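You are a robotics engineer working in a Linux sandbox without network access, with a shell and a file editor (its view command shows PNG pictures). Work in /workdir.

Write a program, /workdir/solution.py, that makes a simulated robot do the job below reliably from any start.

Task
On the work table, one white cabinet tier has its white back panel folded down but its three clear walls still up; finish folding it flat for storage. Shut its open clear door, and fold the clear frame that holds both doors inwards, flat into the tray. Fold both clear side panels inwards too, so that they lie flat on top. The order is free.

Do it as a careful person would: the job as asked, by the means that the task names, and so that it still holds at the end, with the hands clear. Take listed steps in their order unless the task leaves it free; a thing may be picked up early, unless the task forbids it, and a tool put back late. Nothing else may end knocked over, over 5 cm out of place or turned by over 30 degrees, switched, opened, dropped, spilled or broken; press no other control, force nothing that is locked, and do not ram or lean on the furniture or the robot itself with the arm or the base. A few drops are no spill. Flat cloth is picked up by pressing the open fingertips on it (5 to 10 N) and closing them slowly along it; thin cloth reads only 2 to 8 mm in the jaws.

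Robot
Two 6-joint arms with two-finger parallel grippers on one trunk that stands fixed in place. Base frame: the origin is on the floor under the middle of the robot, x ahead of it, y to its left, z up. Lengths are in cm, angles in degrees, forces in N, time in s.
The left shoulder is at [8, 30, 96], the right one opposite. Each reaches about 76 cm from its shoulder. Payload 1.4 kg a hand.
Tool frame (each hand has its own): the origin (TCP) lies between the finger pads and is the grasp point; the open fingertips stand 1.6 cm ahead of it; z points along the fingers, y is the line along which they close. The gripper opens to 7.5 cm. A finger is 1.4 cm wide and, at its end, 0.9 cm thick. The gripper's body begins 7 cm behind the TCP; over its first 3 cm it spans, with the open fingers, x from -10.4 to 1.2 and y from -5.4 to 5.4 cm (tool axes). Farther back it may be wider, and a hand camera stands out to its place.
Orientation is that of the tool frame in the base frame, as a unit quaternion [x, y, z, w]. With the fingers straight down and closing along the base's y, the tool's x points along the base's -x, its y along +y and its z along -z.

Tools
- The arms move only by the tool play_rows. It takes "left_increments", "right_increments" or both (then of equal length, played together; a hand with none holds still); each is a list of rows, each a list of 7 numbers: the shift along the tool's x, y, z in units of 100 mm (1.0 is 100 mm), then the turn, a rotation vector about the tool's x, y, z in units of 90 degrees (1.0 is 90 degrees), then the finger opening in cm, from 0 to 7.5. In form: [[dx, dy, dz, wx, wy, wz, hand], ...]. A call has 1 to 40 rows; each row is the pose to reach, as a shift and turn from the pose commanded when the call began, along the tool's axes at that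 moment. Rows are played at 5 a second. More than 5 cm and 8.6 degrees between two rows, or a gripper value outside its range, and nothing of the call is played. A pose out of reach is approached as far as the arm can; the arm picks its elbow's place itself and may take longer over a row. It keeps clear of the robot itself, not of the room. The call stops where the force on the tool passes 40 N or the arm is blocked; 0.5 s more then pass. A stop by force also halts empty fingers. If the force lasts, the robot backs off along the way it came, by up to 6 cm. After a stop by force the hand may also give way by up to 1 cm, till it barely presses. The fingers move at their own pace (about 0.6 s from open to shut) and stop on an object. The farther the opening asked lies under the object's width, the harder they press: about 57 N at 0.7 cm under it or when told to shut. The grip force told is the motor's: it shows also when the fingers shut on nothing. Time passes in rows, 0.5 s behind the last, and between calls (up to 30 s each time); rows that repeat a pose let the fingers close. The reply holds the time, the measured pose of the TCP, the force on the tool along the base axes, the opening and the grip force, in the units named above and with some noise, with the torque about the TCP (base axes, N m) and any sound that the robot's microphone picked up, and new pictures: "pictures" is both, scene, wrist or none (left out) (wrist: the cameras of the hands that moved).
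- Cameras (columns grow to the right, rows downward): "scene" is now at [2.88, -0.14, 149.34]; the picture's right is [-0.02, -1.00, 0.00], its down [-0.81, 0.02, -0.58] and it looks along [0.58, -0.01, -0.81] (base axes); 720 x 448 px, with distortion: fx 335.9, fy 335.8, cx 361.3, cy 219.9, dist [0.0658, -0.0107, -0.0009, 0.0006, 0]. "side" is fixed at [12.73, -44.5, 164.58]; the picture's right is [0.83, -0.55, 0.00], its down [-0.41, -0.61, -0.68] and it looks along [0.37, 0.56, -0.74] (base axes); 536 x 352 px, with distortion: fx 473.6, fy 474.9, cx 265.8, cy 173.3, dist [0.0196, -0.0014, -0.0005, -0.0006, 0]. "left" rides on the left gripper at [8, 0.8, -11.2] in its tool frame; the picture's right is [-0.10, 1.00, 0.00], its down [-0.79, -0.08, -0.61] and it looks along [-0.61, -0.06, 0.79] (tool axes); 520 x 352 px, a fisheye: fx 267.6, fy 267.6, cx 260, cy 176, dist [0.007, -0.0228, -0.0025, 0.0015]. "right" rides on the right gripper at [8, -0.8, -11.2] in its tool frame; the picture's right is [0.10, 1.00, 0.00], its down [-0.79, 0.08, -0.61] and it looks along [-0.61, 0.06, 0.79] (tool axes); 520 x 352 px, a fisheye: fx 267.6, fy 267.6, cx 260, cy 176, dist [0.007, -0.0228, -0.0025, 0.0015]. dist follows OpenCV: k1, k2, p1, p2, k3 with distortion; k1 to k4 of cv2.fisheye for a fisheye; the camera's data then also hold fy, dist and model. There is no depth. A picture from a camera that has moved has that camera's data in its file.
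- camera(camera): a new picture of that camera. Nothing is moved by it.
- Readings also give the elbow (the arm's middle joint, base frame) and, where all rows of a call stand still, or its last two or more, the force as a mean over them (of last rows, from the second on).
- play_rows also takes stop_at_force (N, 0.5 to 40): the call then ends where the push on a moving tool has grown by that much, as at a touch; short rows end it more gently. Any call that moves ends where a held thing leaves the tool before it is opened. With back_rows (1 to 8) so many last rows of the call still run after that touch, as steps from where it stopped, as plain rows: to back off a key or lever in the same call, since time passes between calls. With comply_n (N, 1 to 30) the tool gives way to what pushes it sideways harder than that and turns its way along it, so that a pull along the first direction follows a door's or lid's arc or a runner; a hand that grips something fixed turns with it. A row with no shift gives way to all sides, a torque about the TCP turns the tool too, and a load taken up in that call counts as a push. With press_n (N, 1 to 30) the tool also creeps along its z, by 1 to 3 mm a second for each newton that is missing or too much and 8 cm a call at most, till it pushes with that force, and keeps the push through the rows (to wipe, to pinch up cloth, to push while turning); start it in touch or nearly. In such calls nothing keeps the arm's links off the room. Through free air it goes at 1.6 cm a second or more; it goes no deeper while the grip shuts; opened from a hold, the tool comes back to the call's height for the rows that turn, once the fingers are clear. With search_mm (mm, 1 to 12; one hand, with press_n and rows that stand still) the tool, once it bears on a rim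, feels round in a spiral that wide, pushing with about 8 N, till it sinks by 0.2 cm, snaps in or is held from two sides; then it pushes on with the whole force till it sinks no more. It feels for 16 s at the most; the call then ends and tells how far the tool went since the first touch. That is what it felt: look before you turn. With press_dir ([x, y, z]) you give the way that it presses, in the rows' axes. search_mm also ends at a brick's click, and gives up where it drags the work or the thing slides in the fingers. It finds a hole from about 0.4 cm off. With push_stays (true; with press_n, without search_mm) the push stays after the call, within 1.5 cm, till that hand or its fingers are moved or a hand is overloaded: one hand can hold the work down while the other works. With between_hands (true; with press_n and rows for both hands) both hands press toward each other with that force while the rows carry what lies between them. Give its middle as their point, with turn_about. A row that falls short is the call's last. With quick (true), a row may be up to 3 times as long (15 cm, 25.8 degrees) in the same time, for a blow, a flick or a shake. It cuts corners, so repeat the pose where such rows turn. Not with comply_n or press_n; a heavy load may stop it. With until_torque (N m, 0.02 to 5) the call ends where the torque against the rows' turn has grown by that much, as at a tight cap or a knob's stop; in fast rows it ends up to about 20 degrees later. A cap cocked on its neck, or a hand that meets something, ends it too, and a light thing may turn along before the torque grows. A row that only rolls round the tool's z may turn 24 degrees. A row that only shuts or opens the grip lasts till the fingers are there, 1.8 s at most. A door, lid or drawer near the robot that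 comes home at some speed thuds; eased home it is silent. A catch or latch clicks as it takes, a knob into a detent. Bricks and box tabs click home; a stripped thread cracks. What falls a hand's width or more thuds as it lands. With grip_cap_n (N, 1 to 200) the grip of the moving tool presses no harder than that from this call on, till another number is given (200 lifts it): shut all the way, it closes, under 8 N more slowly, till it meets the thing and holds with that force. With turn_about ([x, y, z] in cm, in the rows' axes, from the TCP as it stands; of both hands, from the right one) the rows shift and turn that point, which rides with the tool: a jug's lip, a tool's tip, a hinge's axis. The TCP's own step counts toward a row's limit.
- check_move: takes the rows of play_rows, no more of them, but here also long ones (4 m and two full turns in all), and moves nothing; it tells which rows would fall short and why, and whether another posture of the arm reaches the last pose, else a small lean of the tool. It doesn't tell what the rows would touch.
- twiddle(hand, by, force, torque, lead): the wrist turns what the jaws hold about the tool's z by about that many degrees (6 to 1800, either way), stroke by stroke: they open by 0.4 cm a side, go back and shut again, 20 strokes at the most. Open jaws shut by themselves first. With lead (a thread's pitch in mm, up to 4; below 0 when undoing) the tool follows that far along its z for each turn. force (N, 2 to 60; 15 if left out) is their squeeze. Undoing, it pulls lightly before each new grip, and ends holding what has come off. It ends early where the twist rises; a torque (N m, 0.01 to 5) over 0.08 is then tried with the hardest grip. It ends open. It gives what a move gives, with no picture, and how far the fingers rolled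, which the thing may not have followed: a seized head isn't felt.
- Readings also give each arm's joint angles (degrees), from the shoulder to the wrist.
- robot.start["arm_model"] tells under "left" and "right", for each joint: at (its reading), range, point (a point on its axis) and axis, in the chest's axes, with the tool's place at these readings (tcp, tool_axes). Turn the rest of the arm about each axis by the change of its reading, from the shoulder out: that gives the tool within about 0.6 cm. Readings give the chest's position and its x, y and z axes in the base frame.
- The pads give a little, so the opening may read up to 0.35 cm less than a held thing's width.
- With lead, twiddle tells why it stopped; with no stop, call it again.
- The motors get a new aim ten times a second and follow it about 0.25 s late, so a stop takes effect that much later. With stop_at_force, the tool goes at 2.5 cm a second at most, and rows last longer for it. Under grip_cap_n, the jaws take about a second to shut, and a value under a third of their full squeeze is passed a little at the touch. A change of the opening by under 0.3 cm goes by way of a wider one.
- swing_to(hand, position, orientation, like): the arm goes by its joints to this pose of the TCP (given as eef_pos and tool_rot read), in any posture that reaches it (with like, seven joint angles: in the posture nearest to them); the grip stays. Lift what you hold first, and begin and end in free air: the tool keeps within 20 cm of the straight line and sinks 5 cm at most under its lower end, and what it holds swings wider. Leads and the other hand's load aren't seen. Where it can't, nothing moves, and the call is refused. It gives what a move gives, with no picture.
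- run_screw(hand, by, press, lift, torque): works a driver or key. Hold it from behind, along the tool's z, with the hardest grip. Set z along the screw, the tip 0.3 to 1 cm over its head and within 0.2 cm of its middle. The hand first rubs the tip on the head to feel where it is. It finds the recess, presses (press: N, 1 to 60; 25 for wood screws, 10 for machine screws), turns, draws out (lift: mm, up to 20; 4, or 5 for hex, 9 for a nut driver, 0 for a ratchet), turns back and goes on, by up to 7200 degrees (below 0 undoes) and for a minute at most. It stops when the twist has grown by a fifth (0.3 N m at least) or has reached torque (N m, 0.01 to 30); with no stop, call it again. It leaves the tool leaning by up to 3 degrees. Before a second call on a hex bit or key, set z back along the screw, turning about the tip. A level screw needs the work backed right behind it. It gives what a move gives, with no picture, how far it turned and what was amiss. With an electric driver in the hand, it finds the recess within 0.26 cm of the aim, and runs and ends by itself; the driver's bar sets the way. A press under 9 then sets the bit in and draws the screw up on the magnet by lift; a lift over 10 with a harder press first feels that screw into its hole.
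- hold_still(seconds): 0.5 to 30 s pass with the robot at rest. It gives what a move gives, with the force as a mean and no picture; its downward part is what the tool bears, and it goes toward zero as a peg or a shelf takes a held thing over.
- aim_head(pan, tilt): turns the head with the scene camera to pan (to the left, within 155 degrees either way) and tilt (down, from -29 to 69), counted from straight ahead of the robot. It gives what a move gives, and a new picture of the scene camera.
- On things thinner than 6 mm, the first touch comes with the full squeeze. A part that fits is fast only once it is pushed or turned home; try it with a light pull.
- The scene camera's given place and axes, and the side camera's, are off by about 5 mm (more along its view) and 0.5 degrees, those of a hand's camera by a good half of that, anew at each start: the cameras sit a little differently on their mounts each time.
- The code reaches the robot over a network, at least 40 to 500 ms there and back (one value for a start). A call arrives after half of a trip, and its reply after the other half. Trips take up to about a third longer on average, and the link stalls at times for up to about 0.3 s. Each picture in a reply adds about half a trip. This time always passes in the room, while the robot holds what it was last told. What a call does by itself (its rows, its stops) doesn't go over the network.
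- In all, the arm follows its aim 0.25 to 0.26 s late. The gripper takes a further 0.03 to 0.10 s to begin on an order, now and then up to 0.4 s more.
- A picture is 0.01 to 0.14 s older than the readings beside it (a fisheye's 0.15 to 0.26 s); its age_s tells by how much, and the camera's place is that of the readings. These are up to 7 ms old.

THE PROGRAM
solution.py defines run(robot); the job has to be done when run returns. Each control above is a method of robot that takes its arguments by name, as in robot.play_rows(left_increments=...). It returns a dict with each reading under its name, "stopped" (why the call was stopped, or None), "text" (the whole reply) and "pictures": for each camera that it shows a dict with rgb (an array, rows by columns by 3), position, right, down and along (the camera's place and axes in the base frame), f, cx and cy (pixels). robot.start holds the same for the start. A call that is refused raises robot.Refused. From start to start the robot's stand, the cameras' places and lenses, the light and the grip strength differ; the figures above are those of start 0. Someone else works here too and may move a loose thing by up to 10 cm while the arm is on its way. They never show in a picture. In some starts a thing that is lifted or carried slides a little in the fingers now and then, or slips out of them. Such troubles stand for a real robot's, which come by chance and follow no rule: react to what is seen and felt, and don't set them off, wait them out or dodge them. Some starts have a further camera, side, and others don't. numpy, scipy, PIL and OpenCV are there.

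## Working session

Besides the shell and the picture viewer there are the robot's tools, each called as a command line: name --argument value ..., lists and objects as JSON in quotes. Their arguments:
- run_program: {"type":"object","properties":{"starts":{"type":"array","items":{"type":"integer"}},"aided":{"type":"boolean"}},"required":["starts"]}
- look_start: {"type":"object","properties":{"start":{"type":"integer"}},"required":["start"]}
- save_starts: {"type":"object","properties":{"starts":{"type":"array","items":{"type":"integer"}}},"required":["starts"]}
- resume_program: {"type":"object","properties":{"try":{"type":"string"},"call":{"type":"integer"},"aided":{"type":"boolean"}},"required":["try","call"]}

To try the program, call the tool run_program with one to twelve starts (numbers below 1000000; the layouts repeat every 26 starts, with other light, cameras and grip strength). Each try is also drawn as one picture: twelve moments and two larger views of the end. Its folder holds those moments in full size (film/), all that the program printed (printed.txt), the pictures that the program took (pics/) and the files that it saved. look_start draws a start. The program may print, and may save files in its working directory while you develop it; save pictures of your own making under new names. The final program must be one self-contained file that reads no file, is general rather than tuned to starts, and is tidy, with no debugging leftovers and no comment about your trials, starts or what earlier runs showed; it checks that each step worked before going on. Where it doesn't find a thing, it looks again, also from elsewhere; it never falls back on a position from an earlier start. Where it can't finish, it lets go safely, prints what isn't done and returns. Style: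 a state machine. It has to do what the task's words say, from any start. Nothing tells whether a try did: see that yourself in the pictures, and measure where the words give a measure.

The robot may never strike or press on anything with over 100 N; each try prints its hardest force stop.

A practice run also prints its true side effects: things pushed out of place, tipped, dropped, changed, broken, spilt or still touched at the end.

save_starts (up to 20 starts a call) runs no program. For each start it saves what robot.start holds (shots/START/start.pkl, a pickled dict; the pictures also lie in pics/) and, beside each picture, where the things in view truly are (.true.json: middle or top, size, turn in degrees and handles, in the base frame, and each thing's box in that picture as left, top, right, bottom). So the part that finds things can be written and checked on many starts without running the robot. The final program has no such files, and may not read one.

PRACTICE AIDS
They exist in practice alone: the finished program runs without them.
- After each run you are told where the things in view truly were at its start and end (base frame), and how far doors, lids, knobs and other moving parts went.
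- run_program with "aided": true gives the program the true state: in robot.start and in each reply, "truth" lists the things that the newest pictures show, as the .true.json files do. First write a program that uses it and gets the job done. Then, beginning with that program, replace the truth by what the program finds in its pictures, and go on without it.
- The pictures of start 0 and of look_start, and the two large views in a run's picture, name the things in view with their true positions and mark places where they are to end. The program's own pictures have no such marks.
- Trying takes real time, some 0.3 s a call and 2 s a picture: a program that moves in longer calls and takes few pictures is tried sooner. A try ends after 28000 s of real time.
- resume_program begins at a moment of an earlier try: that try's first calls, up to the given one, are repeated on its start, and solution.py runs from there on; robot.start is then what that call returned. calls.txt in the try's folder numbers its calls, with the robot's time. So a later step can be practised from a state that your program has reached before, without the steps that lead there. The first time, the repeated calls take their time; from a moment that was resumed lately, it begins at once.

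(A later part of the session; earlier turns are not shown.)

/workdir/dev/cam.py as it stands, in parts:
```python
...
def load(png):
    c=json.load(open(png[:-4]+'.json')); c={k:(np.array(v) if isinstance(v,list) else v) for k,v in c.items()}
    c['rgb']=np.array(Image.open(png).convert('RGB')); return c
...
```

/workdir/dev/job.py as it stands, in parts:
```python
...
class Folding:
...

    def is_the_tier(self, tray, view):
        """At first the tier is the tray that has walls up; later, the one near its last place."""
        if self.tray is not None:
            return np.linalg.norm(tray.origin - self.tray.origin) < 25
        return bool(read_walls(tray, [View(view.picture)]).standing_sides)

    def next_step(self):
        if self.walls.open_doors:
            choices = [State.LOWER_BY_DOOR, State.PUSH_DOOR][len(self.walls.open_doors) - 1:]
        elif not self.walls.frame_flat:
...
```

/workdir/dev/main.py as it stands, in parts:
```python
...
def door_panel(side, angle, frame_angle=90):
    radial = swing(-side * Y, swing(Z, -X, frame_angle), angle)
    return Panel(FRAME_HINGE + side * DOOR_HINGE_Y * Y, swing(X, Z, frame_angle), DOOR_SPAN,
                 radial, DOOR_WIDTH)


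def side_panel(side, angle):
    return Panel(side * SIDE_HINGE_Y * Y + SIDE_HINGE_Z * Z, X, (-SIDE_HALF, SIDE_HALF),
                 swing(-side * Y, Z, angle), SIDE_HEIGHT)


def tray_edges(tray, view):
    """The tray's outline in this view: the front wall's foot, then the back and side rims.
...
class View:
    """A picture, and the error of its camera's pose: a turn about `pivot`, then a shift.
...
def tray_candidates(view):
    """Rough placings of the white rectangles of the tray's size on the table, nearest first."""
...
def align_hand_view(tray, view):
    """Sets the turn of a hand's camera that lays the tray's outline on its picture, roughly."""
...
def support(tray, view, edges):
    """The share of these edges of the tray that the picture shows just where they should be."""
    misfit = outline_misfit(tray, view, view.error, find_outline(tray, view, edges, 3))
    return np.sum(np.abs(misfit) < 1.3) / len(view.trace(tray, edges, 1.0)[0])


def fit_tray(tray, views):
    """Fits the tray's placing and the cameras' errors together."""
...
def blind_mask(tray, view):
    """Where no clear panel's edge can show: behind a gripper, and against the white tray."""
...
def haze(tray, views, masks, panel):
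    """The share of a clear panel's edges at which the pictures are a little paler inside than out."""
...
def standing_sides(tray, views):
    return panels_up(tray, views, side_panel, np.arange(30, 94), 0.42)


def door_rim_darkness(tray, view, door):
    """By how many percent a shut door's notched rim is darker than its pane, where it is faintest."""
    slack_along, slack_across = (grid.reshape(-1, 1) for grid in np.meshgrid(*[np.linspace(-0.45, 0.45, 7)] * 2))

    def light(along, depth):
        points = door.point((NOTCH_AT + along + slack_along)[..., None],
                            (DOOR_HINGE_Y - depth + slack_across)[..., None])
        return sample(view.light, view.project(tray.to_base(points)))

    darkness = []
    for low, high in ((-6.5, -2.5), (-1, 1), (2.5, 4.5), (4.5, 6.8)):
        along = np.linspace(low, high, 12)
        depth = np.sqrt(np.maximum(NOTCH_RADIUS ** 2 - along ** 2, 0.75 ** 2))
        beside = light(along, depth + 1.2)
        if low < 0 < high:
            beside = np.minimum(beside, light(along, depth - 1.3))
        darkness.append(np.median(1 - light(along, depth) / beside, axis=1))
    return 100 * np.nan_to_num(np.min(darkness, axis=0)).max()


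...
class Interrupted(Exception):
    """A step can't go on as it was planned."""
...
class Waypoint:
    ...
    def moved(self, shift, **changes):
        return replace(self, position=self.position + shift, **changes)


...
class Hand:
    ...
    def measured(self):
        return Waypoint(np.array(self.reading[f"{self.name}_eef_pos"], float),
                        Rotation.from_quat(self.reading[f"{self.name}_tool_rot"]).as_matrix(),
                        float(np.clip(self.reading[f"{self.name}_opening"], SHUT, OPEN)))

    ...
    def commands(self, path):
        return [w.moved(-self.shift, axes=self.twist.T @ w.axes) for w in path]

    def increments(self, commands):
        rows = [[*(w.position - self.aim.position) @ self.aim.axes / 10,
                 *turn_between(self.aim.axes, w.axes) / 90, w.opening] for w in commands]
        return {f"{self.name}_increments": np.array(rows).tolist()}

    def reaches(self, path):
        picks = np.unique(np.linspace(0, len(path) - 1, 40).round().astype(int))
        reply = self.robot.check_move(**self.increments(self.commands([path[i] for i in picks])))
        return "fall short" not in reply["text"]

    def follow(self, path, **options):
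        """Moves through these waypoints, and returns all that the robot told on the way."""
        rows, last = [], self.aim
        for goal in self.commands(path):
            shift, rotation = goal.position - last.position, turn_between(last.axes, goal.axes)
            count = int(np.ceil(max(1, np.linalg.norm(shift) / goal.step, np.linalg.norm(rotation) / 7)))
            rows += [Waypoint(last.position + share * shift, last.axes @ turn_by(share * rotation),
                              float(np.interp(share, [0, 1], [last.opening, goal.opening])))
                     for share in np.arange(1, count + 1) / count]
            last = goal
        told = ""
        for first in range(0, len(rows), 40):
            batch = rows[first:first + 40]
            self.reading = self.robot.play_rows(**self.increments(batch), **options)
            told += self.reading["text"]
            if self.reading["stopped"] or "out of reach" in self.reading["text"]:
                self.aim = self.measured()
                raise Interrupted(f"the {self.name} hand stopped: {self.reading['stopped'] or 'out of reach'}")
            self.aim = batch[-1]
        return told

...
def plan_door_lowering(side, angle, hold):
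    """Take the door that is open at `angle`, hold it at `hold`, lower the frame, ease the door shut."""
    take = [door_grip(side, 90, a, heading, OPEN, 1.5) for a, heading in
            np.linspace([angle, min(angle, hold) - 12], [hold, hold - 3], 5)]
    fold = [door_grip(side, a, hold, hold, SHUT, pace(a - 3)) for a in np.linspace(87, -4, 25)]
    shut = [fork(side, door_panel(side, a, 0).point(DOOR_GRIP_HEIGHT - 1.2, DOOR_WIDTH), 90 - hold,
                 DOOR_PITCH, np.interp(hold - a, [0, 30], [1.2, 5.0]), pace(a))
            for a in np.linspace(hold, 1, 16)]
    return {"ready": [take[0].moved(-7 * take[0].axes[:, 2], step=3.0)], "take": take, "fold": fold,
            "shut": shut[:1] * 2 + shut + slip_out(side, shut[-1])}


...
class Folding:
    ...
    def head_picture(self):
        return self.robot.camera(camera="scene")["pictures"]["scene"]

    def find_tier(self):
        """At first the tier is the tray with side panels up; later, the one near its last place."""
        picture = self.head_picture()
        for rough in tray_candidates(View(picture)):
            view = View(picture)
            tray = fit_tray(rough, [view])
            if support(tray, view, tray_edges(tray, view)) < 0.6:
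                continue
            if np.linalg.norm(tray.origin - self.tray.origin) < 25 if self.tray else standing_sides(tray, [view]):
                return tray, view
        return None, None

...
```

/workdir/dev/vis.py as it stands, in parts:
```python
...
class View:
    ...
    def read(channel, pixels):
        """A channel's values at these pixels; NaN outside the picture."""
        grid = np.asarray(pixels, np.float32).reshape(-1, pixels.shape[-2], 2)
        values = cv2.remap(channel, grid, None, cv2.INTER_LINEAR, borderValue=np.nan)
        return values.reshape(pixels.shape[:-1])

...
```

```bash
cd /workdir; python3 - <<'EOF'
s=open('dev/main.py').read()
def rep(a,b):
    global s
    assert s.count(a)==1,(a,s.count(a)); s=s.replace(a,b)
rep('''    def reaches(self, path):
        picks = np.unique(np.linspace(0, len(path) - 1, 40).round().astype(int))
        reply = self.robot.check_move(**self.increments(self.commands([path[i] for i in picks])))
        return "fall short" not in reply["text"]
''','''    def reaches(self, path):
        """Whether the arm can take these poses, the far ones with a centimetre to spare."""
        picks = [path[i] for i in np.unique(np.linspace(0, len(path) - 1, 40).round().astype(int))]
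        farther = [w.moved(np.interp(w.position[0], [40, 55], [0, 1]) * X) for w in picks]
        return "fall short" not in self.robot.check_move(**self.increments(self.commands(farther)))["text"]
''')
rep("np.linspace(87, -4, 25)","np.linspace(87, -2, 25)")
rep('''    slack_along, slack_across = (grid.reshape(-1, 1) for grid in np.meshgrid(*[np.linspace(-0.45, 0.45, 7)] * 2))
''','''    slack = np.linspace(-0.45, 0.45, 7)
    slack_along, slack_across = (grid.reshape(-1, 1) for grid in np.meshgrid(slack, slack))
''')
rep('''            if self.reading["stopped"] or "out of reach" in self.reading["text"]:
                self.aim = self.measured()
                raise Interrupted(f"the {self.name} hand stopped: {self.reading['stopped'] or 'out of reach'}")
''','''            trouble = "out of reach" if "out of reach" in told else self.reading["stopped"]
            if trouble:
                self.aim = self.measured()
                raise Interrupted(f"the {self.name} hand stopped: {trouble}")
''')
rep('''    def find_tier(self):
        """At first the tier is the tray with side panels up; later, the one near its last place."""
        picture = self.head_picture()
''','''    def is_the_tier(self, tray, view):
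        """At first the tier is the tray with side panels up; later, the one near its last place."""
        if self.tray is None:
            return bool(standing_sides(tray, [view]))
        return np.linalg.norm(tray.origin - self.tray.origin) < 25

    def find_tier(self):
        picture = self.head_picture()
''')
rep('''            if support(tray, view, tray_edges(tray, view)) < 0.6:
                continue
            if np.linalg.norm(tray.origin - self.tray.origin) < 25 if self.tray else standing_sides(tray, [view]):
                return tray, view
''','''            if support(tray, view, tray_edges(tray, view)) > 0.6 and self.is_the_tier(tray, view):
                return tray, view
''')
open('dev/main.py','w').write(s)
EOF
awk 'length>110' dev/main.py; ls runs/015_start101/pics | head -50 | tr '\n' ' '; cat runs/015_start101/pics/$(ls runs/015_start101/pics | grep json | head -1); cat dev/cam.py | head -30
```

```text
000_left.json 000_left.png 000_right.json 000_right.png 000_scene.json 000_scene.png 000_side.json 000_side.png 001_scene.json 001_scene.png 006_scene.json 006_scene.png 007_left.json 007_left.png 008_right.json 008_right.png 012_scene.json 012_scene.png 023_scene.json 023_scene.png 029_scene.json 029_scene.png 030_left.json 030_left.png 031_right.json 031_right.png 035_scene.json 035_scene.png 043_scene.json 043_scene.png 049_scene.json 049_scene.png 050_left.json 050_left.png 051_right.json 051_right.png 055_scene.json 055_scene.png 062_scene.json 062_scene.png 068_scene.json 068_scene.png 069_left.json 069_left.png 070_right.json 070_right.png {"position": [22.64, 30.89, 99.68], "right": [0.0954, 0.9954, 0.0064], "down": [0.7867, -0.0793, 0.6123], "along": [0.6099, -0.0533, -0.7906], "f": 267.6, "cx": 260.0, "cy": 176.0, "fy": 267.6, "dist":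 [0.007, -0.0228, -0.0025, 0.0015], "model": "fisheye", "age_s": 0.245}import numpy as np, cv2, json, pickle, glob
from PIL import Image
def load(png):
    c=json.load(open(png[:-4]+'.json')); c={k:(np.array(v) if isinstance(v,list) else v) for k,v in c.items()}
    c['rgb']=np.array(Image.open(png).convert('RGB')); return c
def project(c,P):
    P=np.asarray(P,float); d=P-c['position']
    x,y,z=d@c['right'],d@c['down'],d@c['along']
    k=c.get('dist',np.zeros(5))
    if c.get('model')=='fisheye':
        r=np.hypot(x,y)+1e-9; t=np.arctan2(r,z); s=t*(1+k[0]*t**2+k[1]*t**4+k[2]*t**6+k[3]*t**8)/r; u,v=x*s,y*s
    else:
        x,y=x/z,y/z; r2=x*x+y*y; s=1+k[0]*r2+k[1]*r2**2+k[4]*r2**3
        u=x*s+2*k[2]*x*y+k[3]*(r2+2*x*x); v=y*s+k[2]*(r2+2*y*y)+2*k[3]*x*y
    return np.stack([c['cx']+c['f']*u,c['cy']+c.get('fy',c['f'])*v],-1)
def ray(c,uv):
    K=np.array([[c['f'],0,c['cx']],[0,c['fy'],c['cy']],[0,0,1.]]); uv=np.asarray(uv,float).reshape(-1,1,2)
    n=(cv2.fisheye.undistortPoints(uv,K,np.array(c['dist'],float)) if c['model']=='fisheye' else cv2.undistortPoints(uv,K,np.array(c['dist'],float))).reshape(-1,2)
    return n[:,:1]*c['right']+n[:,1:]*c['down']+c['along']
def truth(s):
    th={}
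    for f in glob.glob(f'/workdir/shots/{s}/pics/*.true.json'):
        for t in json.load(open(f))['things']: th[t['name']]=t
    return np.array(th['base tier door frame']['pivot'][:2])+[20.1,0]
```

```bash
cd /workdir; cat > dev/t24.py <<'EOF'
import sys,glob,os; sys.path.insert(0,'dev')
from main import *
from cam import load
np.set_printoptions(precision=2, suppress=True, linewidth=220)
for d in sorted(sum([glob.glob(f'runs/{a}_*') for a in sys.argv[1:]],[])):
    fs=sorted(glob.glob(d+'/pics/*.png')); names=[os.path.basename(f)[:-4] for f in fs]; out=[]
    for i,n in enumerate(names):
        if n.endswith('left') and not n.startswith('000'):
            P=[load(f) for f in fs[i-1:i+2]]
            def tcp(p,s):
                A=np.column_stack([p['right'],p['down'],p['along']])
                C=np.array([[-0.10*s,1,0],[-0.79,-0.08*s,-0.61],[-0.61,-0.06*s,0.79]]).T
                return p['position']-A@C.T@np.array([8,0.8*s,-11.2])
            V=[View(P[0]),View(P[1],tcp(P[1],1)),View(P[2],tcp(P[2],-1))]
            t0=fit_tray(tray_candidates(View(P[0]))[0],[V[0]])
            for v in V[1:]: align_hand_view(t0,v)
            t=fit_tray(t0,V)
            sup=np.array([support(t,v,tray_edges(t,v)) for v in V])
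            masks=[blind_mask(t,v) for v in V]
            door=[max(haze(t,V,masks,door_panel(s,a)) for a in range(12,151,1)) for s in (1,-1)]
            side=[max(haze(t,V,masks,side_panel(s,a)) for a in range(30,94,1)) for s in (1,-1)]
            rim=np.array([[door_rim_darkness(t,V[0],door_panel(s,0,a)) for s in (1,-1)] for a in (0,90)])
            b=''
            if i+2<len(fs) and names[i+2].endswith('scene'):
                v=View(load(fs[i+2])); v.error=V[0].error
                e=[support(t,v,[e]) for e in tray_edges(t,v)]; b='begin %.2f %.2f'%(max(e[:2]),max(e[2:]))
            print(d[5:],'sup',sup,'door',np.array(door),'side',np.array(side),'rim %.1f %.1f'%(rim[0].min(),rim[1].max()),b)
EOF
python3 dev/t24.py 015
```

```text
015_start101 sup [0.95 0.63 0.67] door [0.87 0.28] side [0.91 0.94] rim -3.7 5.0 begin 1.00 0.95
015_start101 sup [1.   0.64 0.7 ] door [0.32 0.25] side [0.85 0.94] rim 2.7 -2.1 begin 1.00 1.00
015_start101 sup [1.   0.65 0.69] door [0.38 0.22] side [0.17 0.95] rim 2.8 -2.3 begin 1.00 1.00
015_start101 sup [1.   0.67 0.69] door [0.36 0.18] side [0.17 0.18] rim 2.9 -2.3 
015_start102 sup [0.97 0.67 0.68] door [0.93 0.25] side [0.92 0.93] rim -3.1 4.9 begin 1.00 0.95
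015_start102 sup [0.99 0.67 0.67] door [0.48 0.22] side [0.8  0.94] rim 3.3 -3.0 begin 1.00 1.00
015_start102 sup [1.   0.69 0.67] door [0.43 0.22] side [0.14 0.94] rim 3.3 -2.8 begin 1.00 1.00
015_start102 sup [1.   0.67 0.67] door [0.42 0.14] side [0.13 0.15] rim 3.7 -2.7 
015_start103 sup [0.98 0.67 0.7 ] door [0.93 0.23] side [0.9  0.94] rim -2.0 5.9 begin 1.00 0.97
015_start103 sup [0.99 0.67 0.69] door [0.27 0.2 ] side [0.78 0.91] rim 3.4 -3.0 begin 1.00 0.97
015_start103 sup [1.   0.66 0.68] door [0.28 0.2 ] side [0.13 0.9 ] rim 3.4 -2.7 begin 1.00 1.00
015_start103 sup [1.   0.67 0.69] door [0.32 0.16] side [0.14 0.18] rim 3.6 -2.7 
015_start104 sup [0.97 0.66 0.68] door [0.93 0.36] side [0.91 0.95] rim -2.9 5.3 begin 1.00 0.97
015_start104 sup [0.99 0.67 0.67] door [0.47 0.28] side [0.81 0.96] rim 3.4 -1.7 begin 1.00 1.00
015_start104 sup [1.   0.67 0.67] door [0.46 0.29] side [0.12 0.94] rim 3.8 -1.7 begin 1.00 1.00
015_start104 sup [1.   0.67 0.66] door [0.43 0.22] side [0.11 0.17] rim 3.6 -1.9 
015_start105 sup [0.96 0.67 0.68] door [0.96 0.26] side [0.97 0.88] rim -2.1 5.9 begin 1.00 0.97
015_start105 sup [0.97 0.67 0.68] door [0.29 0.19] side [0.88 0.82] rim 3.9 -0.0 begin 1.00 0.97
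015_start105 sup [0.99 0.69 0.69] door [0.32 0.22] side [0.12 0.82] rim 4.0 -0.5 begin 1.00 1.00
015_start105 sup [0.99 0.66 0.68] door [0.35 0.22] side [0.12 0.1 ] rim 3.6 0.4 
015_start106 sup [0.95 0.7  0.66] door [0.89 0.19] side [0.88 0.91] rim -1.4 6.3 begin 1.00 0.97
015_start106 sup [0.99 0.7  0.66] door [0.22 0.16] side [0.72 0.91] rim 5.6 -2.8 begin 1.00 1.00
015_start106 sup [0.99 0.7  0.64] door [0.23 0.21] side [0.17 0.91] rim 5.7 -3.1 begin 1.00 1.00
015_start106 sup [1.   0.7  0.67] door [0.21 0.16] side [0.18 0.14] rim 5.4 -2.8 
```

```bash
cd /workdir; cp dev/main.py solution.py; python3 -c "import solution"; rm -rf __pycache__
```

```text
(no output)
```

run_program --starts '[211,212,213,214,215,216,217,218,219,220,221,222]' --aided false

```text
start 211: the program ran to its end; ended at 146 s after 56 calls; force stops 0; side effects: none; picture: runs/017_start211/film.png
truly, at the start (base frame, cm): base tier left door middle [42.4, 14.6, 87.1], turned to 50.0 degrees (shut 0.0, open 150.0); base tier door frame middle [50.4, 0.0, 84.6], turned to 90.0 degrees (shut 0.0, open 90.0); base tier left side panel middle [70.5, 23.5, 87.2], turned to 90.0 degrees (shut 0.0, open 90.0); base tier right side panel middle [70.5, -23.5, 87.2], turned to 90.0 degrees (shut 0.0, open 90.0); base tier right door middle [50.4, -10.9, 87.1], turned to 0.0 degrees (shut 0.0, open 150.0); base tier right snap bead middle [70.5, -23.3, 96.7], slid to 0.0 (shut 0.0, open 0.4); base tier front snap bead middle [50.6, 0.0, 96.7], slid to 0.0 (shut 0.0, open 0.4); base tier back snap bead middle [70.7, 0.0, 76.6], slid to 0.0 (shut 0.0, open 0.4)
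truly, at the end (base frame, cm): base tier left door middle [61.2, 10.6, 76.8], turned to -0.0 degrees (shut 0.0, open 150.0); base tier door frame middle [58.8, -0.3, 76.8], turned to -0.0 degrees (shut 0.0, open 90.0); base tier left side panel middle [71.0, 14.0, 77.9], turned to -0.0 degrees (shut 0.0, open 90.0); base tier right side panel middle [71.0, -14.5, 77.9], turned to -0.0 degrees (shut 0.0, open 90.0)
truly, parts that move: base tier left door turns from 0 (shut) to 150 (open) degrees: 50 at the start, -0 to 50 on the way, -0 at the end; base tier door frame turns from 0 (shut) to 90 (open) degrees: 90 at the start, -0 to 90 on the way, -0 at the end; base tier left side panel turns from 0 (shut) to 90 (open) degrees: 90 at the start, -0 to 90 on the way, -0 at the end; base tier right side panel turns from 0 (shut) to 90 (open) degrees: 90 at the start, -0 to 90 on the way, -0 at the end; base tier right door turns from 0 (shut) to 150 (open) degrees: 0 at the start, 0 to 0 on the way, -0 at the end; base tier right snap bead slides from 0 (shut) to 4 (open) mm: 0 at the start, 0 to 0 on the way, 0 at the end; base tier front snap bead slides from 0 (shut) to 4 (open) mm: 0 at the start, 0 to 0 on the way, 0 at the end; base tier back snap bead slides from 0 (shut) to 4 (open) mm: 0 at the start, 0 to 0 on the way, 0 at the end
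The tier is folded flat.

start 212: the program ran to its end; ended at 140 s after 56 calls; force stops 0; side effects: none; picture: runs/017_start212/film.png
truly, at the start (base frame, cm): base tier left door middle [37.4, 9.6, 87.1], turned to 50.0 degrees (shut 0.0, open 150.0); base tier door frame middle [45.4, -5.0, 84.6], turned to 90.0 degrees (shut 0.0, open 90.0); base tier left side panel middle [65.5, 18.5, 87.2], turned to 90.0 degrees (shut 0.0, open 90.0); base tier right side panel middle [65.5, -28.5, 87.2], turned to 90.0 degrees (shut 0.0, open 90.0); base tier right door middle [45.4, -15.9, 87.1], turned to 0.0 degrees (shut 0.0, open 150.0); base tier left snap bead middle [65.5, 18.3, 96.7], slid to 0.0 (shut 0.0, open 0.4); base tier front snap bead middle [45.6, -5.0, 96.7], slid to 0.0 (shut 0.0, open 0.4); next tier right door middle [81.2, 41.1, 76.8], turned to -0.0 degrees (shut 0.0, open 150.0); base tier back snap bead middle [65.7, -5.0, 76.6], slid to 0.0 (shut 0.0, open 0.4); base tier middle [65.5, -5.0, 76.9], turned -90.0 degrees
truly, at the end (base frame, cm): base tier left door middle [55.8, 5.9, 76.8], turned to -0.0 degrees (shut 0.0, open 150.0); base tier door frame middle [53.3, -5.0, 76.8], turned to -0.0 degrees (shut 0.0, open 90.0); base tier left side panel middle [65.6, 9.3, 77.9], turned to -0.0 degrees (shut 0.0, open 90.0); base tier right side panel middle [65.6, -19.2, 77.9], turned to -0.0 degrees (shut 0.0, open 90.0); base tier right door middle [55.8, -15.9, 76.8], turned to -0.0 degrees (shut 0.0, open 150.0)
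truly, parts that move: base tier left door turns from 0 (shut) to 150 (open) degrees: 50 at the start, -0 to 50 on the way, -0 at the end; base tier door frame turns from 0 (shut) to 90 (open) degrees: 90 at the start, -0 to 90 on the way, -0 at the end; base tier left side panel turns from 0 (shut) to 90 (open) degrees: 90 at the start, -0 to 90 on the way, -0 at the end; base tier right side panel turns from 0 (shut) to 90 (open) degrees: 90 at the start, -0 to 90 on the way, -0 at the end; base tier right door turns from 0 (shut) to 150 (open) degrees: 0 at the start, 0 to 0 on the way, -0 at the end; base tier left snap bead slides from 0 (shut) to 4 (open) mm: 0 at the start, 0 to 0 on the way, 0 at the end; base tier front snap bead slides from 0 (shut) to 4 (open) mm: 0 at the start, 0 to 0 on the way, 0 at the end; next tier right door turns from 0 (shut) to 150 (open) degrees: -0 at the start, -0 to -0 on the way, -0 at the end
The tier is folded flat.

start 213: the program ran to its end; ended at 136 s after 54 calls; force stops 0; side effects: none; picture: runs/017_start213/film.png
truly, at the start (base frame, cm): base tier left door middle [37.4, 14.6, 87.1], turned to 50.0 degrees (shut 0.0, open 150.0); base tier door frame middle [45.4, 0.0, 84.6], turned to 90.0 degrees (shut 0.0, open 90.0); base tier left side panel middle [65.5, 23.5, 87.2], turned to 90.0 degrees (shut 0.0, open 90.0); base tier right side panel middle [65.5, -23.5, 87.2], turned to 90.0 degrees (shut 0.0, open 90.0); base tier right door middle [45.4, -10.9, 87.1], turned to 0.0 degrees (shut 0.0, open 150.0); base tier front snap bead middle [45.6, 0.0, 96.7], slid to 0.0 (shut 0.0, open 0.4); base tier right snap bead middle [65.5, -23.3, 96.7], slid to 0.0 (shut 0.0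, open 0.4); base tier left snap bead middle [65.5, 23.3, 96.7], slid to 0.0 (shut 0.0, open 0.4)
truly, at the end (base frame, cm): base tier left door middle [56.3, 10.7, 76.8], turned to -0.0 degrees (shut 0.0, open 150.0); base tier door frame middle [53.7, -0.1, 76.8], turned to -0.0 degrees (shut 0.0, open 90.0); base tier left side panel middle [66.1, 14.0, 77.9], turned to -0.0 degrees (shut 0.0, open 90.0); base tier right side panel middle [66.0, -14.4, 77.9], turned to -0.0 degrees (shut 0.0, open 90.0); base tier right door middle [56.2, -11.1, 76.8], turned to -0.0 degrees (shut 0.0, open 150.0)
truly, parts that move: base tier left door turns from 0 (shut) to 150 (open) degrees: 50 at the start, -0 to 50 on the way, -0 at the end; base tier door frame turns from 0 (shut) to 90 (open) degrees: 90 at the start, -0 to 90 on the way, -0 at the end; base tier left side panel turns from 0 (shut) to 90 (open) degrees: 90 at the start, -0 to 90 on the way, -0 at the end; base tier right side panel turns from 0 (shut) to 90 (open) degrees: 90 at the start, -0 to 90 on the way, -0 at the end; base tier right door turns from 0 (shut) to 150 (open) degrees: 0 at the start, 0 to 0 on the way, -0 at the end; base tier front snap bead slides from 0 (shut) to 4 (open) mm: 0 at the start, 0 to 0 on the way, 0 at the end; base tier right snap bead slides from 0 (shut) to 4 (open) mm: 0 at the start, 0 to 0 on the way, 0 at the end; base tier left snap bead slides from 0 (shut) to 4 (open) mm: 0 at the start, 0 to 0 on the way, 0 at the end
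The tier is folded flat.

start 214: the program ran to its end; ended at 142 s after 57 calls; force stops 0; side effects: none; picture: runs/017_start214/film.png
truly, at the start (base frame, cm): base tier left door middle [42.4, 14.6, 87.1], turned to 50.0 degrees (shut 0.0, open 150.0); base tier door frame middle [50.4, 0.0, 84.6], turned to 90.0 degrees (shut 0.0, open 90.0); base tier left side panel middle [70.5, 23.5, 87.2], turned to 90.0 degrees (shut 0.0, open 90.0); base tier right side panel middle [70.5, -23.5, 87.2], turned to 90.0 degrees (shut 0.0, open 90.0); base tier right door middle [50.4, -10.9, 87.1], turned to 0.0 degrees (shut 0.0, open 150.0); base tier right snap bead middle [70.5, -23.3, 96.7], slid to 0.0 (shut 0.0, open 0.4); base tier front snap bead middle [50.6, 0.0, 96.7], slid to 0.0 (shut 0.0, open 0.4); base tier back snap bead middle [70.7, 0.0, 76.6], slid to 0.0 (shut 0.0, open 0.4)
truly, at the end (base frame, cm): base tier left door middle [61.3, 10.9, 76.8], turned to -0.0 degrees (shut 0.0, open 150.0); base tier door frame middle [58.8, 0.0, 76.8], turned to -0.0 degrees (shut 0.0, open 90.0); base tier left side panel middle [71.1, 14.2, 77.9], turned to -0.0 degrees (shut 0.0, open 90.0); base tier right side panel middle [71.0, -14.2, 77.9], turned to -0.0 degrees (shut 0.0, open 90.0)
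truly, parts that move: base tier left door turns from 0 (shut) to 150 (open) degrees: 50 at the start, -0 to 50 on the way, -0 at the end; base tier door frame turns from 0 (shut) to 90 (open) degrees: 90 at the start, -0 to 90 on the way, -0 at the end; base tier left side panel turns from 0 (shut) to 90 (open) degrees: 90 at the start, -0 to 90 on the way, -0 at the end; base tier right side panel turns from 0 (shut) to 90 (open) degrees: 90 at the start, -0 to 90 on the way, -0 at the end; base tier right door turns from 0 (shut) to 150 (open) degrees: 0 at the start, 0 to 0 on the way, -0 at the end; base tier right snap bead slides from 0 (shut) to 4 (open) mm: 0 at the start, 0 to 0 on the way, 0 at the end; base tier front snap bead slides from 0 (shut) to 4 (open) mm: 0 at the start, 0 to 0 on the way, 0 at the end; base tier back snap bead slides from 0 (shut) to 4 (open) mm: 0 at the start, 0 to 0 on the way, 0 at the end
The tier is folded flat.

start 215: the program ran to its end; ended at 156 s after 56 calls; force stops 0; side effects: none; picture: runs/017_start215/film.png
truly, at the start (base frame, cm): base tier left door middle [37.4, 9.6, 87.1], turned to 50.0 degrees (shut 0.0, open 150.0); base tier door frame middle [45.4, -5.0, 84.6], turned to 90.0 degrees (shut 0.0, open 90.0); base tier left side panel middle [65.5, 18.5, 87.2], turned to 90.0 degrees (shut 0.0, open 90.0); base tier right side panel middle [65.5, -28.5, 87.2], turned to 90.0 degrees (shut 0.0, open 90.0); base tier right door middle [45.4, -15.9, 87.1], turned to 0.0 degrees (shut 0.0, open 150.0); base tier left snap bead middle [65.5, 18.3, 96.7], slid to 0.0 (shut 0.0, open 0.4); base tier front snap bead middle [45.6, -5.0, 96.7], slid to 0.0 (shut 0.0, open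 0.4); base tier right snap bead middle [65.5, -28.3, 96.7], slid to 0.0 (shut 0.0, open 0.4); next tier right door middle [81.2, 41.1, 76.8], turned to -0.0 degrees (shut 0.0, open 150.0); base tier back snap bead middle [65.7, -5.0, 76.6], slid to 0.0 (shut 0.0, open 0.4)
truly, at the end (base frame, cm): base tier left door middle [55.6, 5.9, 76.8], turned to -0.0 degrees (shut 0.0, open 150.0); base tier door frame middle [53.2, -5.0, 76.8], turned to -0.0 degrees (shut 0.0, open 90.0); base tier left side panel middle [65.4, 9.2, 77.9], turned to -0.0 degrees (shut 0.0, open 90.0); base tier right side panel middle [65.5, -19.3, 77.9], turned to -0.0 degrees (shut 0.0, open 90.0); base tier right door middle [55.7, -15.9, 76.8], turned to -0.0 degrees (shut 0.0, open 150.0)
truly, parts that move: base tier left door turns from 0 (shut) to 150 (open) degrees: 50 at the start, -0 to 50 on the way, -0 at the end; base tier door frame turns from 0 (shut) to 90 (open) degrees: 90 at the start, -0 to 90 on the way, -0 at the end; base tier left side panel turns from 0 (shut) to 90 (open) degrees: 90 at the start, -0 to 90 on the way, -0 at the end; base tier right side panel turns from 0 (shut) to 90 (open) degrees: 90 at the start, -0 to 90 on the way, -0 at the end; base tier right door turns from 0 (shut) to 150 (open) degrees: 0 at the start, 0 to 0 on the way, -0 at the end; base tier left snap bead slides from 0 (shut) to 4 (open) mm: 0 at the start, 0 to 0 on the way, 0 at the end; base tier front snap bead slides from 0 (shut) to 4 (open) mm: 0 at the start, 0 to 0 on the way, 0 at the end; base tier right snap bead slides from 0 (shut) to 4 (open) mm: 0 at the start, 0 to 0 on the way, -0 at the end
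The tier is folded flat.

start 216: the program ran to its end; ended at 141 s after 54 calls; force stops 0; side effects: none; picture: runs/017_start216/film.png
truly, at the start (base frame, cm): base tier left door middle [37.4, 14.6, 87.1], turned to 50.0 degrees (shut 0.0, open 150.0); base tier door frame middle [45.4, 0.0, 84.6], turned to 90.0 degrees (shut 0.0, open 90.0); base tier left side panel middle [65.5, 23.5, 87.2], turned to 90.0 degrees (shut 0.0, open 90.0); base tier right side panel middle [65.5, -23.5, 87.2], turned to 90.0 degrees (shut 0.0, open 90.0); base tier right door middle [45.4, -10.9, 87.1], turned to 0.0 degrees (shut 0.0, open 150.0); base tier front snap bead middle [45.6, 0.0, 96.7], slid to 0.0 (shut 0.0, open 0.4); base tier right snap bead middle [65.5, -23.3, 96.7], slid to 0.0 (shut 0.0, open 0.4); base tier left snap bead middle [65.5, 23.3, 96.7], slid to 0.0 (shut 0.0, open 0.4)
truly, at the end (base frame, cm): base tier left door middle [55.7, 10.8, 76.8], turned to -0.0 degrees (shut 0.0, open 150.0); base tier door frame middle [53.2, -0.1, 76.8], turned to -0.0 degrees (shut 0.0, open 90.0); base tier left side panel middle [65.5, 14.1, 77.9], turned to -0.0 degrees (shut 0.0, open 90.0); base tier right side panel middle [65.5, -14.4, 77.9], turned to -0.0 degrees (shut 0.0, open 90.0); base tier right door middle [55.7, -11.0, 76.8], turned to -0.0 degrees (shut 0.0, open 150.0)
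truly, parts that move: base tier left door turns from 0 (shut) to 150 (open) degrees: 50 at the start, -0 to 50 on the way, -0 at the end; base tier door frame turns from 0 (shut) to 90 (open) degrees: 90 at the start, -0 to 90 on the way, -0 at the end; base tier left side panel turns from 0 (shut) to 90 (open) degrees: 90 at the start, -0 to 90 on the way, -0 at the end; base tier right side panel turns from 0 (shut) to 90 (open) degrees: 90 at the start, -0 to 90 on the way, -0 at the end; base tier right door turns from 0 (shut) to 150 (open) degrees: 0 at the start, 0 to 0 on the way, -0 at the end; base tier front snap bead slides from 0 (shut) to 4 (open) mm: 0 at the start, 0 to 0 on the way, 0 at the end; base tier right snap bead slides from 0 (shut) to 4 (open) mm: 0 at the start, 0 to 0 on the way, 0 at the end; base tier left snap bead slides from 0 (shut) to 4 (open) mm: 0 at the start, 0 to 0 on the way, 0 at the end
The tier is folded flat.

start 217: the program ran to its end; ended at 142 s after 57 calls; force stops 0; side effects: none; picture: runs/017_start217/film.png
truly, at the start (base frame, cm): base tier left door middle [42.4, 14.6, 87.1], turned to 50.0 degrees (shut 0.0, open 150.0); base tier door frame middle [50.4, 0.0, 84.6], turned to 90.0 degrees (shut 0.0, open 90.0); base tier left side panel middle [70.5, 23.5, 87.2], turned to 90.0 degrees (shut 0.0, open 90.0); base tier right side panel middle [70.5, -23.5, 87.2], turned to 90.0 degrees (shut 0.0, open 90.0); base tier right door middle [50.4, -10.9, 87.1], turned to 0.0 degrees (shut 0.0, open 150.0); base tier right snap bead middle [70.5, -23.3, 96.7], slid to 0.0 (shut 0.0, open 0.4); base tier left snap bead middle [70.5, 23.3, 96.7], slid to 0.0 (shut 0.0, open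 0.4); base tier front snap bead middle [50.6, 0.0, 96.7], slid to 0.0 (shut 0.0, open 0.4); base tier back snap bead middle [70.7, 0.0, 76.6], slid to 0.0 (shut 0.0, open 0.4); base tier middle [70.5, 0.0, 76.9], turned -90.0 degrees
truly, at the end (base frame, cm): base tier left door middle [60.9, 10.9, 76.8], turned to -0.0 degrees (shut 0.0, open 150.0); base tier door frame middle [58.4, 0.0, 76.8], turned to -0.0 degrees (shut 0.0, open 90.0); base tier left side panel middle [70.7, 14.2, 77.9], turned to -0.0 degrees (shut 0.0, open 90.0); base tier right side panel middle [70.7, -14.3, 77.9], turned to -0.0 degrees (shut 0.0, open 90.0)
truly, parts that move: base tier left door turns from 0 (shut) to 150 (open) degrees: 50 at the start, -0 to 50 on the way, -0 at the end; base tier door frame turns from 0 (shut) to 90 (open) degrees: 90 at the start, -0 to 90 on the way, -0 at the end; base tier left side panel turns from 0 (shut) to 90 (open) degrees: 90 at the start, -0 to 90 on the way, -0 at the end; base tier right side panel turns from 0 (shut) to 90 (open) degrees: 90 at the start, -0 to 90 on the way, -0 at the end; base tier right door turns from 0 (shut) to 150 (open) degrees: 0 at the start, 0 to 0 on the way, -0 at the end; base tier right snap bead slides from 0 (shut) to 4 (open) mm: 0 at the start, 0 to 0 on the way, 0 at the end; base tier left snap bead slides from 0 (shut) to 4 (open) mm: 0 at the start, 0 to 0 on the way, 0 at the end; base tier front snap bead slides from 0 (shut) to 4 (open) mm: 0 at the start, 0 to 0 on the way, 0 at the end
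The tier is folded flat.

start 218: the program ran to its end; ended at 147 s after 55 calls; force stops 0; side effects: none; picture: runs/017_start218/film.png
truly, at the start (base frame, cm): base tier left door middle [37.4, 9.6, 87.1], turned to 50.0 degrees (shut 0.0, open 150.0); base tier door frame middle [45.4, -5.0, 84.6], turned to 90.0 degrees (shut 0.0, open 90.0); base tier left side panel middle [65.5, 18.5, 87.2], turned to 90.0 degrees (shut 0.0, open 90.0); base tier right side panel middle [65.5, -28.5, 87.2], turned to 90.0 degrees (shut 0.0, open 90.0); base tier right door middle [45.4, -15.9, 87.1], turned to 0.0 degrees (shut 0.0, open 150.0); base tier left snap bead middle [65.5, 18.3, 96.7], slid to 0.0 (shut 0.0, open 0.4); base tier front snap bead middle [45.6, -5.0, 96.7], slid to 0.0 (shut 0.0, open 0.4); base tier right snap bead middle [65.5, -28.3, 96.7], slid to 0.0 (shut 0.0, open 0.4); next tier right door middle [81.2, 41.1, 76.8], turned to -0.0 degrees (shut 0.0, open 150.0); base tier back snap bead middle [65.7, -5.0, 76.6], slid to 0.0 (shut 0.0, open 0.4); base tier middle [65.5, -5.0, 76.9], turned -90.0 degrees
truly, at the end (base frame, cm): base tier left door middle [56.5, 5.4, 76.8], turned to -0.0 degrees (shut 0.0, open 150.0); base tier door frame middle [54.1, -5.6, 76.8], turned to -0.0 degrees (shut 0.0, open 90.0); base tier left side panel middle [66.3, 8.7, 77.9], turned to -0.0 degrees (shut 0.0, open 90.0); base tier right side panel middle [66.4, -19.8, 77.9], turned to -0.0 degrees (shut 0.0, open 90.0); base tier right door middle [56.6, -16.5, 76.8], turned to -0.0 degrees (shut 0.0, open 150.0)
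truly, parts that move: base tier left door turns from 0 (shut) to 150 (open) degrees: 50 at the start, -0 to 50 on the way, -0 at the end; base tier door frame turns from 0 (shut) to 90 (open) degrees: 90 at the start, -0 to 90 on the way, -0 at the end; base tier left side panel turns from 0 (shut) to 90 (open) degrees: 90 at the start, -0 to 90 on the way, -0 at the end; base tier right side panel turns from 0 (shut) to 90 (open) degrees: 90 at the start, -0 to 90 on the way, -0 at the end; base tier right door turns from 0 (shut) to 150 (open) degrees: 0 at the start, 0 to 0 on the way, -0 at the end; base tier left snap bead slides from 0 (shut) to 4 (open) mm: 0 at the start, 0 to 0 on the way, 0 at the end; base tier front snap bead slides from 0 (shut) to 4 (open) mm: 0 at the start, 0 to 0 on the way, 0 at the end; base tier right snap bead slides from 0 (shut) to 4 (open) mm: 0 at the start, 0 to 0 on the way, 0 at the end
The tier is folded flat.

start 219: the program ran to its end; ended at 144 s after 54 calls; force stops 0; side effects: none; picture: runs/017_start219/film.png
truly, at the start (base frame, cm): base tier left door middle [37.4, 14.6, 87.1], turned to 50.0 degrees (shut 0.0, open 150.0); base tier door frame middle [45.4, 0.0, 84.6], turned to 90.0 degrees (shut 0.0, open 90.0); base tier left side panel middle [65.5, 23.5, 87.2], turned to 90.0 degrees (shut 0.0, open 90.0); base tier right side panel middle [65.5, -23.5, 87.2], turned to 90.0 degrees (shut 0.0, open 90.0); base tier right door middle [45.4, -10.9, 87.1], turned to 0.0 degrees (shut 0.0, open 150.0); base tier front snap bead middle [45.6, 0.0, 96.7], slid to 0.0 (shut 0.0, open 0.4); base tier left snap bead middle [65.5, 23.3, 96.7], slid to 0.0 (shut 0.0, open 0.4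); base tier right snap bead middle [65.5, -23.3, 96.7], slid to 0.0 (shut 0.0, open 0.4)
truly, at the end (base frame, cm): base tier left door middle [56.0, 11.0, 76.8], turned to -0.0 degrees (shut 0.0, open 150.0); base tier door frame middle [53.5, 0.1, 76.8], turned to -0.0 degrees (shut 0.0, open 90.0); base tier left side panel middle [65.8, 14.3, 77.9], turned to -0.0 degrees (shut 0.0, open 90.0); base tier right side panel middle [65.7, -14.2, 77.9], turned to -0.0 degrees (shut 0.0, open 90.0); base tier right door middle [55.9, -10.8, 76.8], turned to -0.0 degrees (shut 0.0, open 150.0)
truly, parts that move: base tier left door turns from 0 (shut) to 150 (open) degrees: 50 at the start, -0 to 50 on the way, -0 at the end; base tier door frame turns from 0 (shut) to 90 (open) degrees: 90 at the start, -0 to 90 on the way, -0 at the end; base tier left side panel turns from 0 (shut) to 90 (open) degrees: 90 at the start, -0 to 90 on the way, -0 at the end; base tier right side panel turns from 0 (shut) to 90 (open) degrees: 90 at the start, -0 to 90 on the way, -0 at the end; base tier right door turns from 0 (shut) to 150 (open) degrees: 0 at the start, 0 to 0 on the way, -0 at the end; base tier front snap bead slides from 0 (shut) to 4 (open) mm: 0 at the start, 0 to 0 on the way, 0 at the end; base tier left snap bead slides from 0 (shut) to 4 (open) mm: 0 at the start, 0 to 0 on the way, 0 at the end; base tier right snap bead slides from 0 (shut) to 4 (open) mm: 0 at the start, 0 to 0 on the way, 0 at the end
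The tier is folded flat.

start 220: the program ran to its end; ended at 139 s after 56 calls; force stops 0; side effects: none; picture: runs/017_start220/film.png
truly, at the start (base frame, cm): base tier left door middle [37.4, 9.6, 87.1], turned to 50.0 degrees (shut 0.0, open 150.0); base tier door frame middle [45.4, -5.0, 84.6], turned to 90.0 degrees (shut 0.0, open 90.0); base tier left side panel middle [65.5, 18.5, 87.2], turned to 90.0 degrees (shut 0.0, open 90.0); base tier right side panel middle [65.5, -28.5, 87.2], turned to 90.0 degrees (shut 0.0, open 90.0); base tier right door middle [45.4, -15.9, 87.1], turned to 0.0 degrees (shut 0.0, open 150.0); base tier left snap bead middle [65.5, 18.3, 96.7], slid to 0.0 (shut 0.0, open 0.4); base tier front snap bead middle [45.6, -5.0, 96.7], slid to 0.0 (shut 0.0, open 0.4); base tier back snap bead middle [65.7, -5.0, 76.6], slid to 0.0 (shut 0.0, open 0.4); next tier right door middle [81.2, 41.1, 76.8], turned to -0.0 degrees (shut 0.0, open 150.0); base tier middle [65.5, -5.0, 76.9], turned -90.0 degrees
truly, at the end (base frame, cm): base tier left door middle [56.3, 5.5, 76.8], turned to -0.0 degrees (shut 0.0, open 150.0); base tier door frame middle [53.8, -5.4, 76.8], turned to -0.0 degrees (shut 0.0, open 90.0); base tier left side panel middle [66.0, 8.9, 77.9], turned to -0.0 degrees (shut 0.0, open 90.0); base tier right side panel middle [66.1, -19.6, 77.9], turned to -0.0 degrees (shut 0.0, open 90.0); base tier right door middle [56.3, -16.3, 76.8], turned to -0.0 degrees (shut 0.0, open 150.0)
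truly, parts that move: base tier left door turns from 0 (shut) to 150 (open) degrees: 50 at the start, -0 to 50 on the way, -0 at the end; base tier door frame turns from 0 (shut) to 90 (open) degrees: 90 at the start, -0 to 90 on the way, -0 at the end; base tier left side panel turns from 0 (shut) to 90 (open) degrees: 90 at the start, -0 to 90 on the way, -0 at the end; base tier right side panel turns from 0 (shut) to 90 (open) degrees: 90 at the start, -0 to 90 on the way, -0 at the end; base tier right door turns from 0 (shut) to 150 (open) degrees: 0 at the start, 0 to 0 on the way, -0 at the end; base tier left snap bead slides from 0 (shut) to 4 (open) mm: 0 at the start, 0 to 0 on the way, 0 at the end; base tier front snap bead slides from 0 (shut) to 4 (open) mm: 0 at the start, 0 to 0 on the way, 0 at the end; base tier back snap bead slides from 0 (shut) to 4 (open) mm: 0 at the start, 0 to 0 on the way, 0 at the end
The tier is folded flat.

start 221: the program ran to its end; ended at 140 s after 54 calls; force stops 0; side effects: none; picture: runs/017_start221/film.png
truly, at the start (base frame, cm): base tier left door middle [37.4, 14.6, 87.1], turned to 50.0 degrees (shut 0.0, open 150.0); base tier door frame middle [45.4, 0.0, 84.6], turned to 90.0 degrees (shut 0.0, open 90.0); base tier left side panel middle [65.5, 23.5, 87.2], turned to 90.0 degrees (shut 0.0, open 90.0); base tier right side panel middle [65.5, -23.5, 87.2], turned to 90.0 degrees (shut 0.0, open 90.0); base tier right door middle [45.4, -10.9, 87.1], turned to 0.0 degrees (shut 0.0, open 150.0); base tier front snap bead middle [45.6, 0.0, 96.7], slid to 0.0 (shut 0.0, open 0.4); base tier right snap bead middle [65.5, -23.3, 96.7], slid to 0.0 (shut 0.0, open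 0.4); base tier left snap bead middle [65.5, 23.3, 96.7], slid to 0.0 (shut 0.0, open 0.4)
truly, at the end (base frame, cm): base tier left door middle [56.2, 11.0, 76.8], turned to -0.0 degrees (shut 0.0, open 150.0); base tier door frame middle [53.6, 0.1, 76.8], turned to -0.0 degrees (shut 0.0, open 90.0); base tier left side panel middle [66.0, 14.3, 77.9], turned to -0.0 degrees (shut 0.0, open 90.0); base tier right side panel middle [65.8, -14.2, 77.9], turned to -0.0 degrees (shut 0.0, open 90.0); base tier right door middle [56.0, -10.8, 76.8], turned to -0.0 degrees (shut 0.0, open 150.0)
truly, parts that move: base tier left door turns from 0 (shut) to 150 (open) degrees: 50 at the start, -0 to 50 on the way, -0 at the end; base tier door frame turns from 0 (shut) to 90 (open) degrees: 90 at the start, -0 to 90 on the way, -0 at the end; base tier left side panel turns from 0 (shut) to 90 (open) degrees: 90 at the start, -0 to 90 on the way, -0 at the end; base tier right side panel turns from 0 (shut) to 90 (open) degrees: 90 at the start, -0 to 90 on the way, -0 at the end; base tier right door turns from 0 (shut) to 150 (open) degrees: 0 at the start, 0 to 0 on the way, -0 at the end; base tier front snap bead slides from 0 (shut) to 4 (open) mm: 0 at the start, 0 to 0 on the way, 0 at the end; base tier right snap bead slides from 0 (shut) to 4 (open) mm: 0 at the start, 0 to 0 on the way, 0 at the end; base tier left snap bead slides from 0 (shut) to 4 (open) mm: 0 at the start, 0 to 0 on the way, 0 at the end
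The tier is folded flat.

start 222: the program ran to its end; ended at 157 s after 56 calls; force stops 0; side effects: none; picture: runs/017_start222/film.png
truly, at the start (base frame, cm): base tier left door middle [37.4, 9.6, 87.1], turned to 50.0 degrees (shut 0.0, open 150.0); base tier door frame middle [45.4, -5.0, 84.6], turned to 90.0 degrees (shut 0.0, open 90.0); base tier left side panel middle [65.5, 18.5, 87.2], turned to 90.0 degrees (shut 0.0, open 90.0); base tier right side panel middle [65.5, -28.5, 87.2], turned to 90.0 degrees (shut 0.0, open 90.0); base tier right door middle [45.4, -15.9, 87.1], turned to 0.0 degrees (shut 0.0, open 150.0); base tier left snap bead middle [65.5, 18.3, 96.7], slid to 0.0 (shut 0.0, open 0.4); base tier front snap bead middle [45.6, -5.0, 96.7], slid to 0.0 (shut 0.0, open 0.4); base tier right snap bead middle [65.5, -28.3, 96.7], slid to 0.0 (shut 0.0, open 0.4); next tier right door middle [81.2, 41.1, 76.8], turned to -0.0 degrees (shut 0.0, open 150.0); base tier back snap bead middle [65.7, -5.0, 76.6], slid to 0.0 (shut 0.0, open 0.4); base tier middle [65.5, -5.0, 76.9], turned -90.0 degrees
truly, at the end (base frame, cm): base tier left door middle [57.0, 5.7, 76.8], turned to -0.0 degrees (shut 0.0, open 150.0); base tier door frame middle [54.5, -5.2, 76.8], turned to -0.0 degrees (shut 0.0, open 90.0); base tier left side panel middle [66.8, 8.9, 77.9], turned to -0.0 degrees (shut 0.0, open 90.0); base tier right side panel middle [66.7, -19.5, 77.9], turned to -0.0 degrees (shut 0.0, open 90.0); base tier right door middle [56.9, -16.1, 76.8], turned to -0.0 degrees (shut 0.0, open 150.0)
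truly, parts that move: base tier left door turns from 0 (shut) to 150 (open) degrees: 50 at the start, -0 to 50 on the way, -0 at the end; base tier door frame turns from 0 (shut) to 90 (open) degrees: 90 at the start, -0 to 90 on the way, -0 at the end; base tier left side panel turns from 0 (shut) to 90 (open) degrees: 90 at the start, -0 to 90 on the way, -0 at the end; base tier right side panel turns from 0 (shut) to 90 (open) degrees: 90 at the start, -0 to 90 on the way, -0 at the end; base tier right door turns from 0 (shut) to 150 (open) degrees: 0 at the start, 0 to 0 on the way, -0 at the end; base tier left snap bead slides from 0 (shut) to 4 (open) mm: 0 at the start, 0 to 0 on the way, 0 at the end; base tier front snap bead slides from 0 (shut) to 4 (open) mm: 0 at the start, 0 to 0 on the way, 0 at the end; base tier right snap bead slides from 0 (shut) to 4 (open) mm: 0 at the start, 0 to 0 on the way, 0 at the end
The tier is folded flat.
```

```bash
cd /workdir; python3 - <<'EOF'
import glob,cv2,numpy as np
ims=[]
for d in sorted(glob.glob('runs/017_*')):
    f=sorted(glob.glob(d+'/pics/*scene.png'))[-1]; im=cv2.imread(f); h,w=im.shape[:2]
    im=cv2.resize(im[int(h*.12):int(h*.68),int(w*.22):int(w*.78)],(340,212)); cv2.putText(im,d[-3:],(4,18),0,0.6,(0,0,255),2); ims.append(im)
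cv2.imwrite('v/ends.png',np.vstack([np.hstack(ims[i:i+4]) for i in (0,4,8)]))
EOF
cmp solution.py runs/017_start222/solution.py && echo "solution.py is the tested file"; grep -nE "#|truth" solution.py | grep -v -- "-----" ; cat runs/017_*/printed.txt | sort | uniq -c
```

```text
solution.py is the tested file
24:# Its frame: origin on the floor under the tray's middle, x from the doors to the back, y to the
25:# left. A wall lies flat at 0 and stands at 90; a door is shut at 0.
473:# A plan names the parts of one hand's path, in the tier's frame. "ready" ends short of the tier.
597:# The head's pan and tilt, then the yaw and pitch of the parked hands.
599:# Where along a side panel to take it, the hand's pitch and lean, and how far down it goes along.
     12 The tier is folded flat.
```

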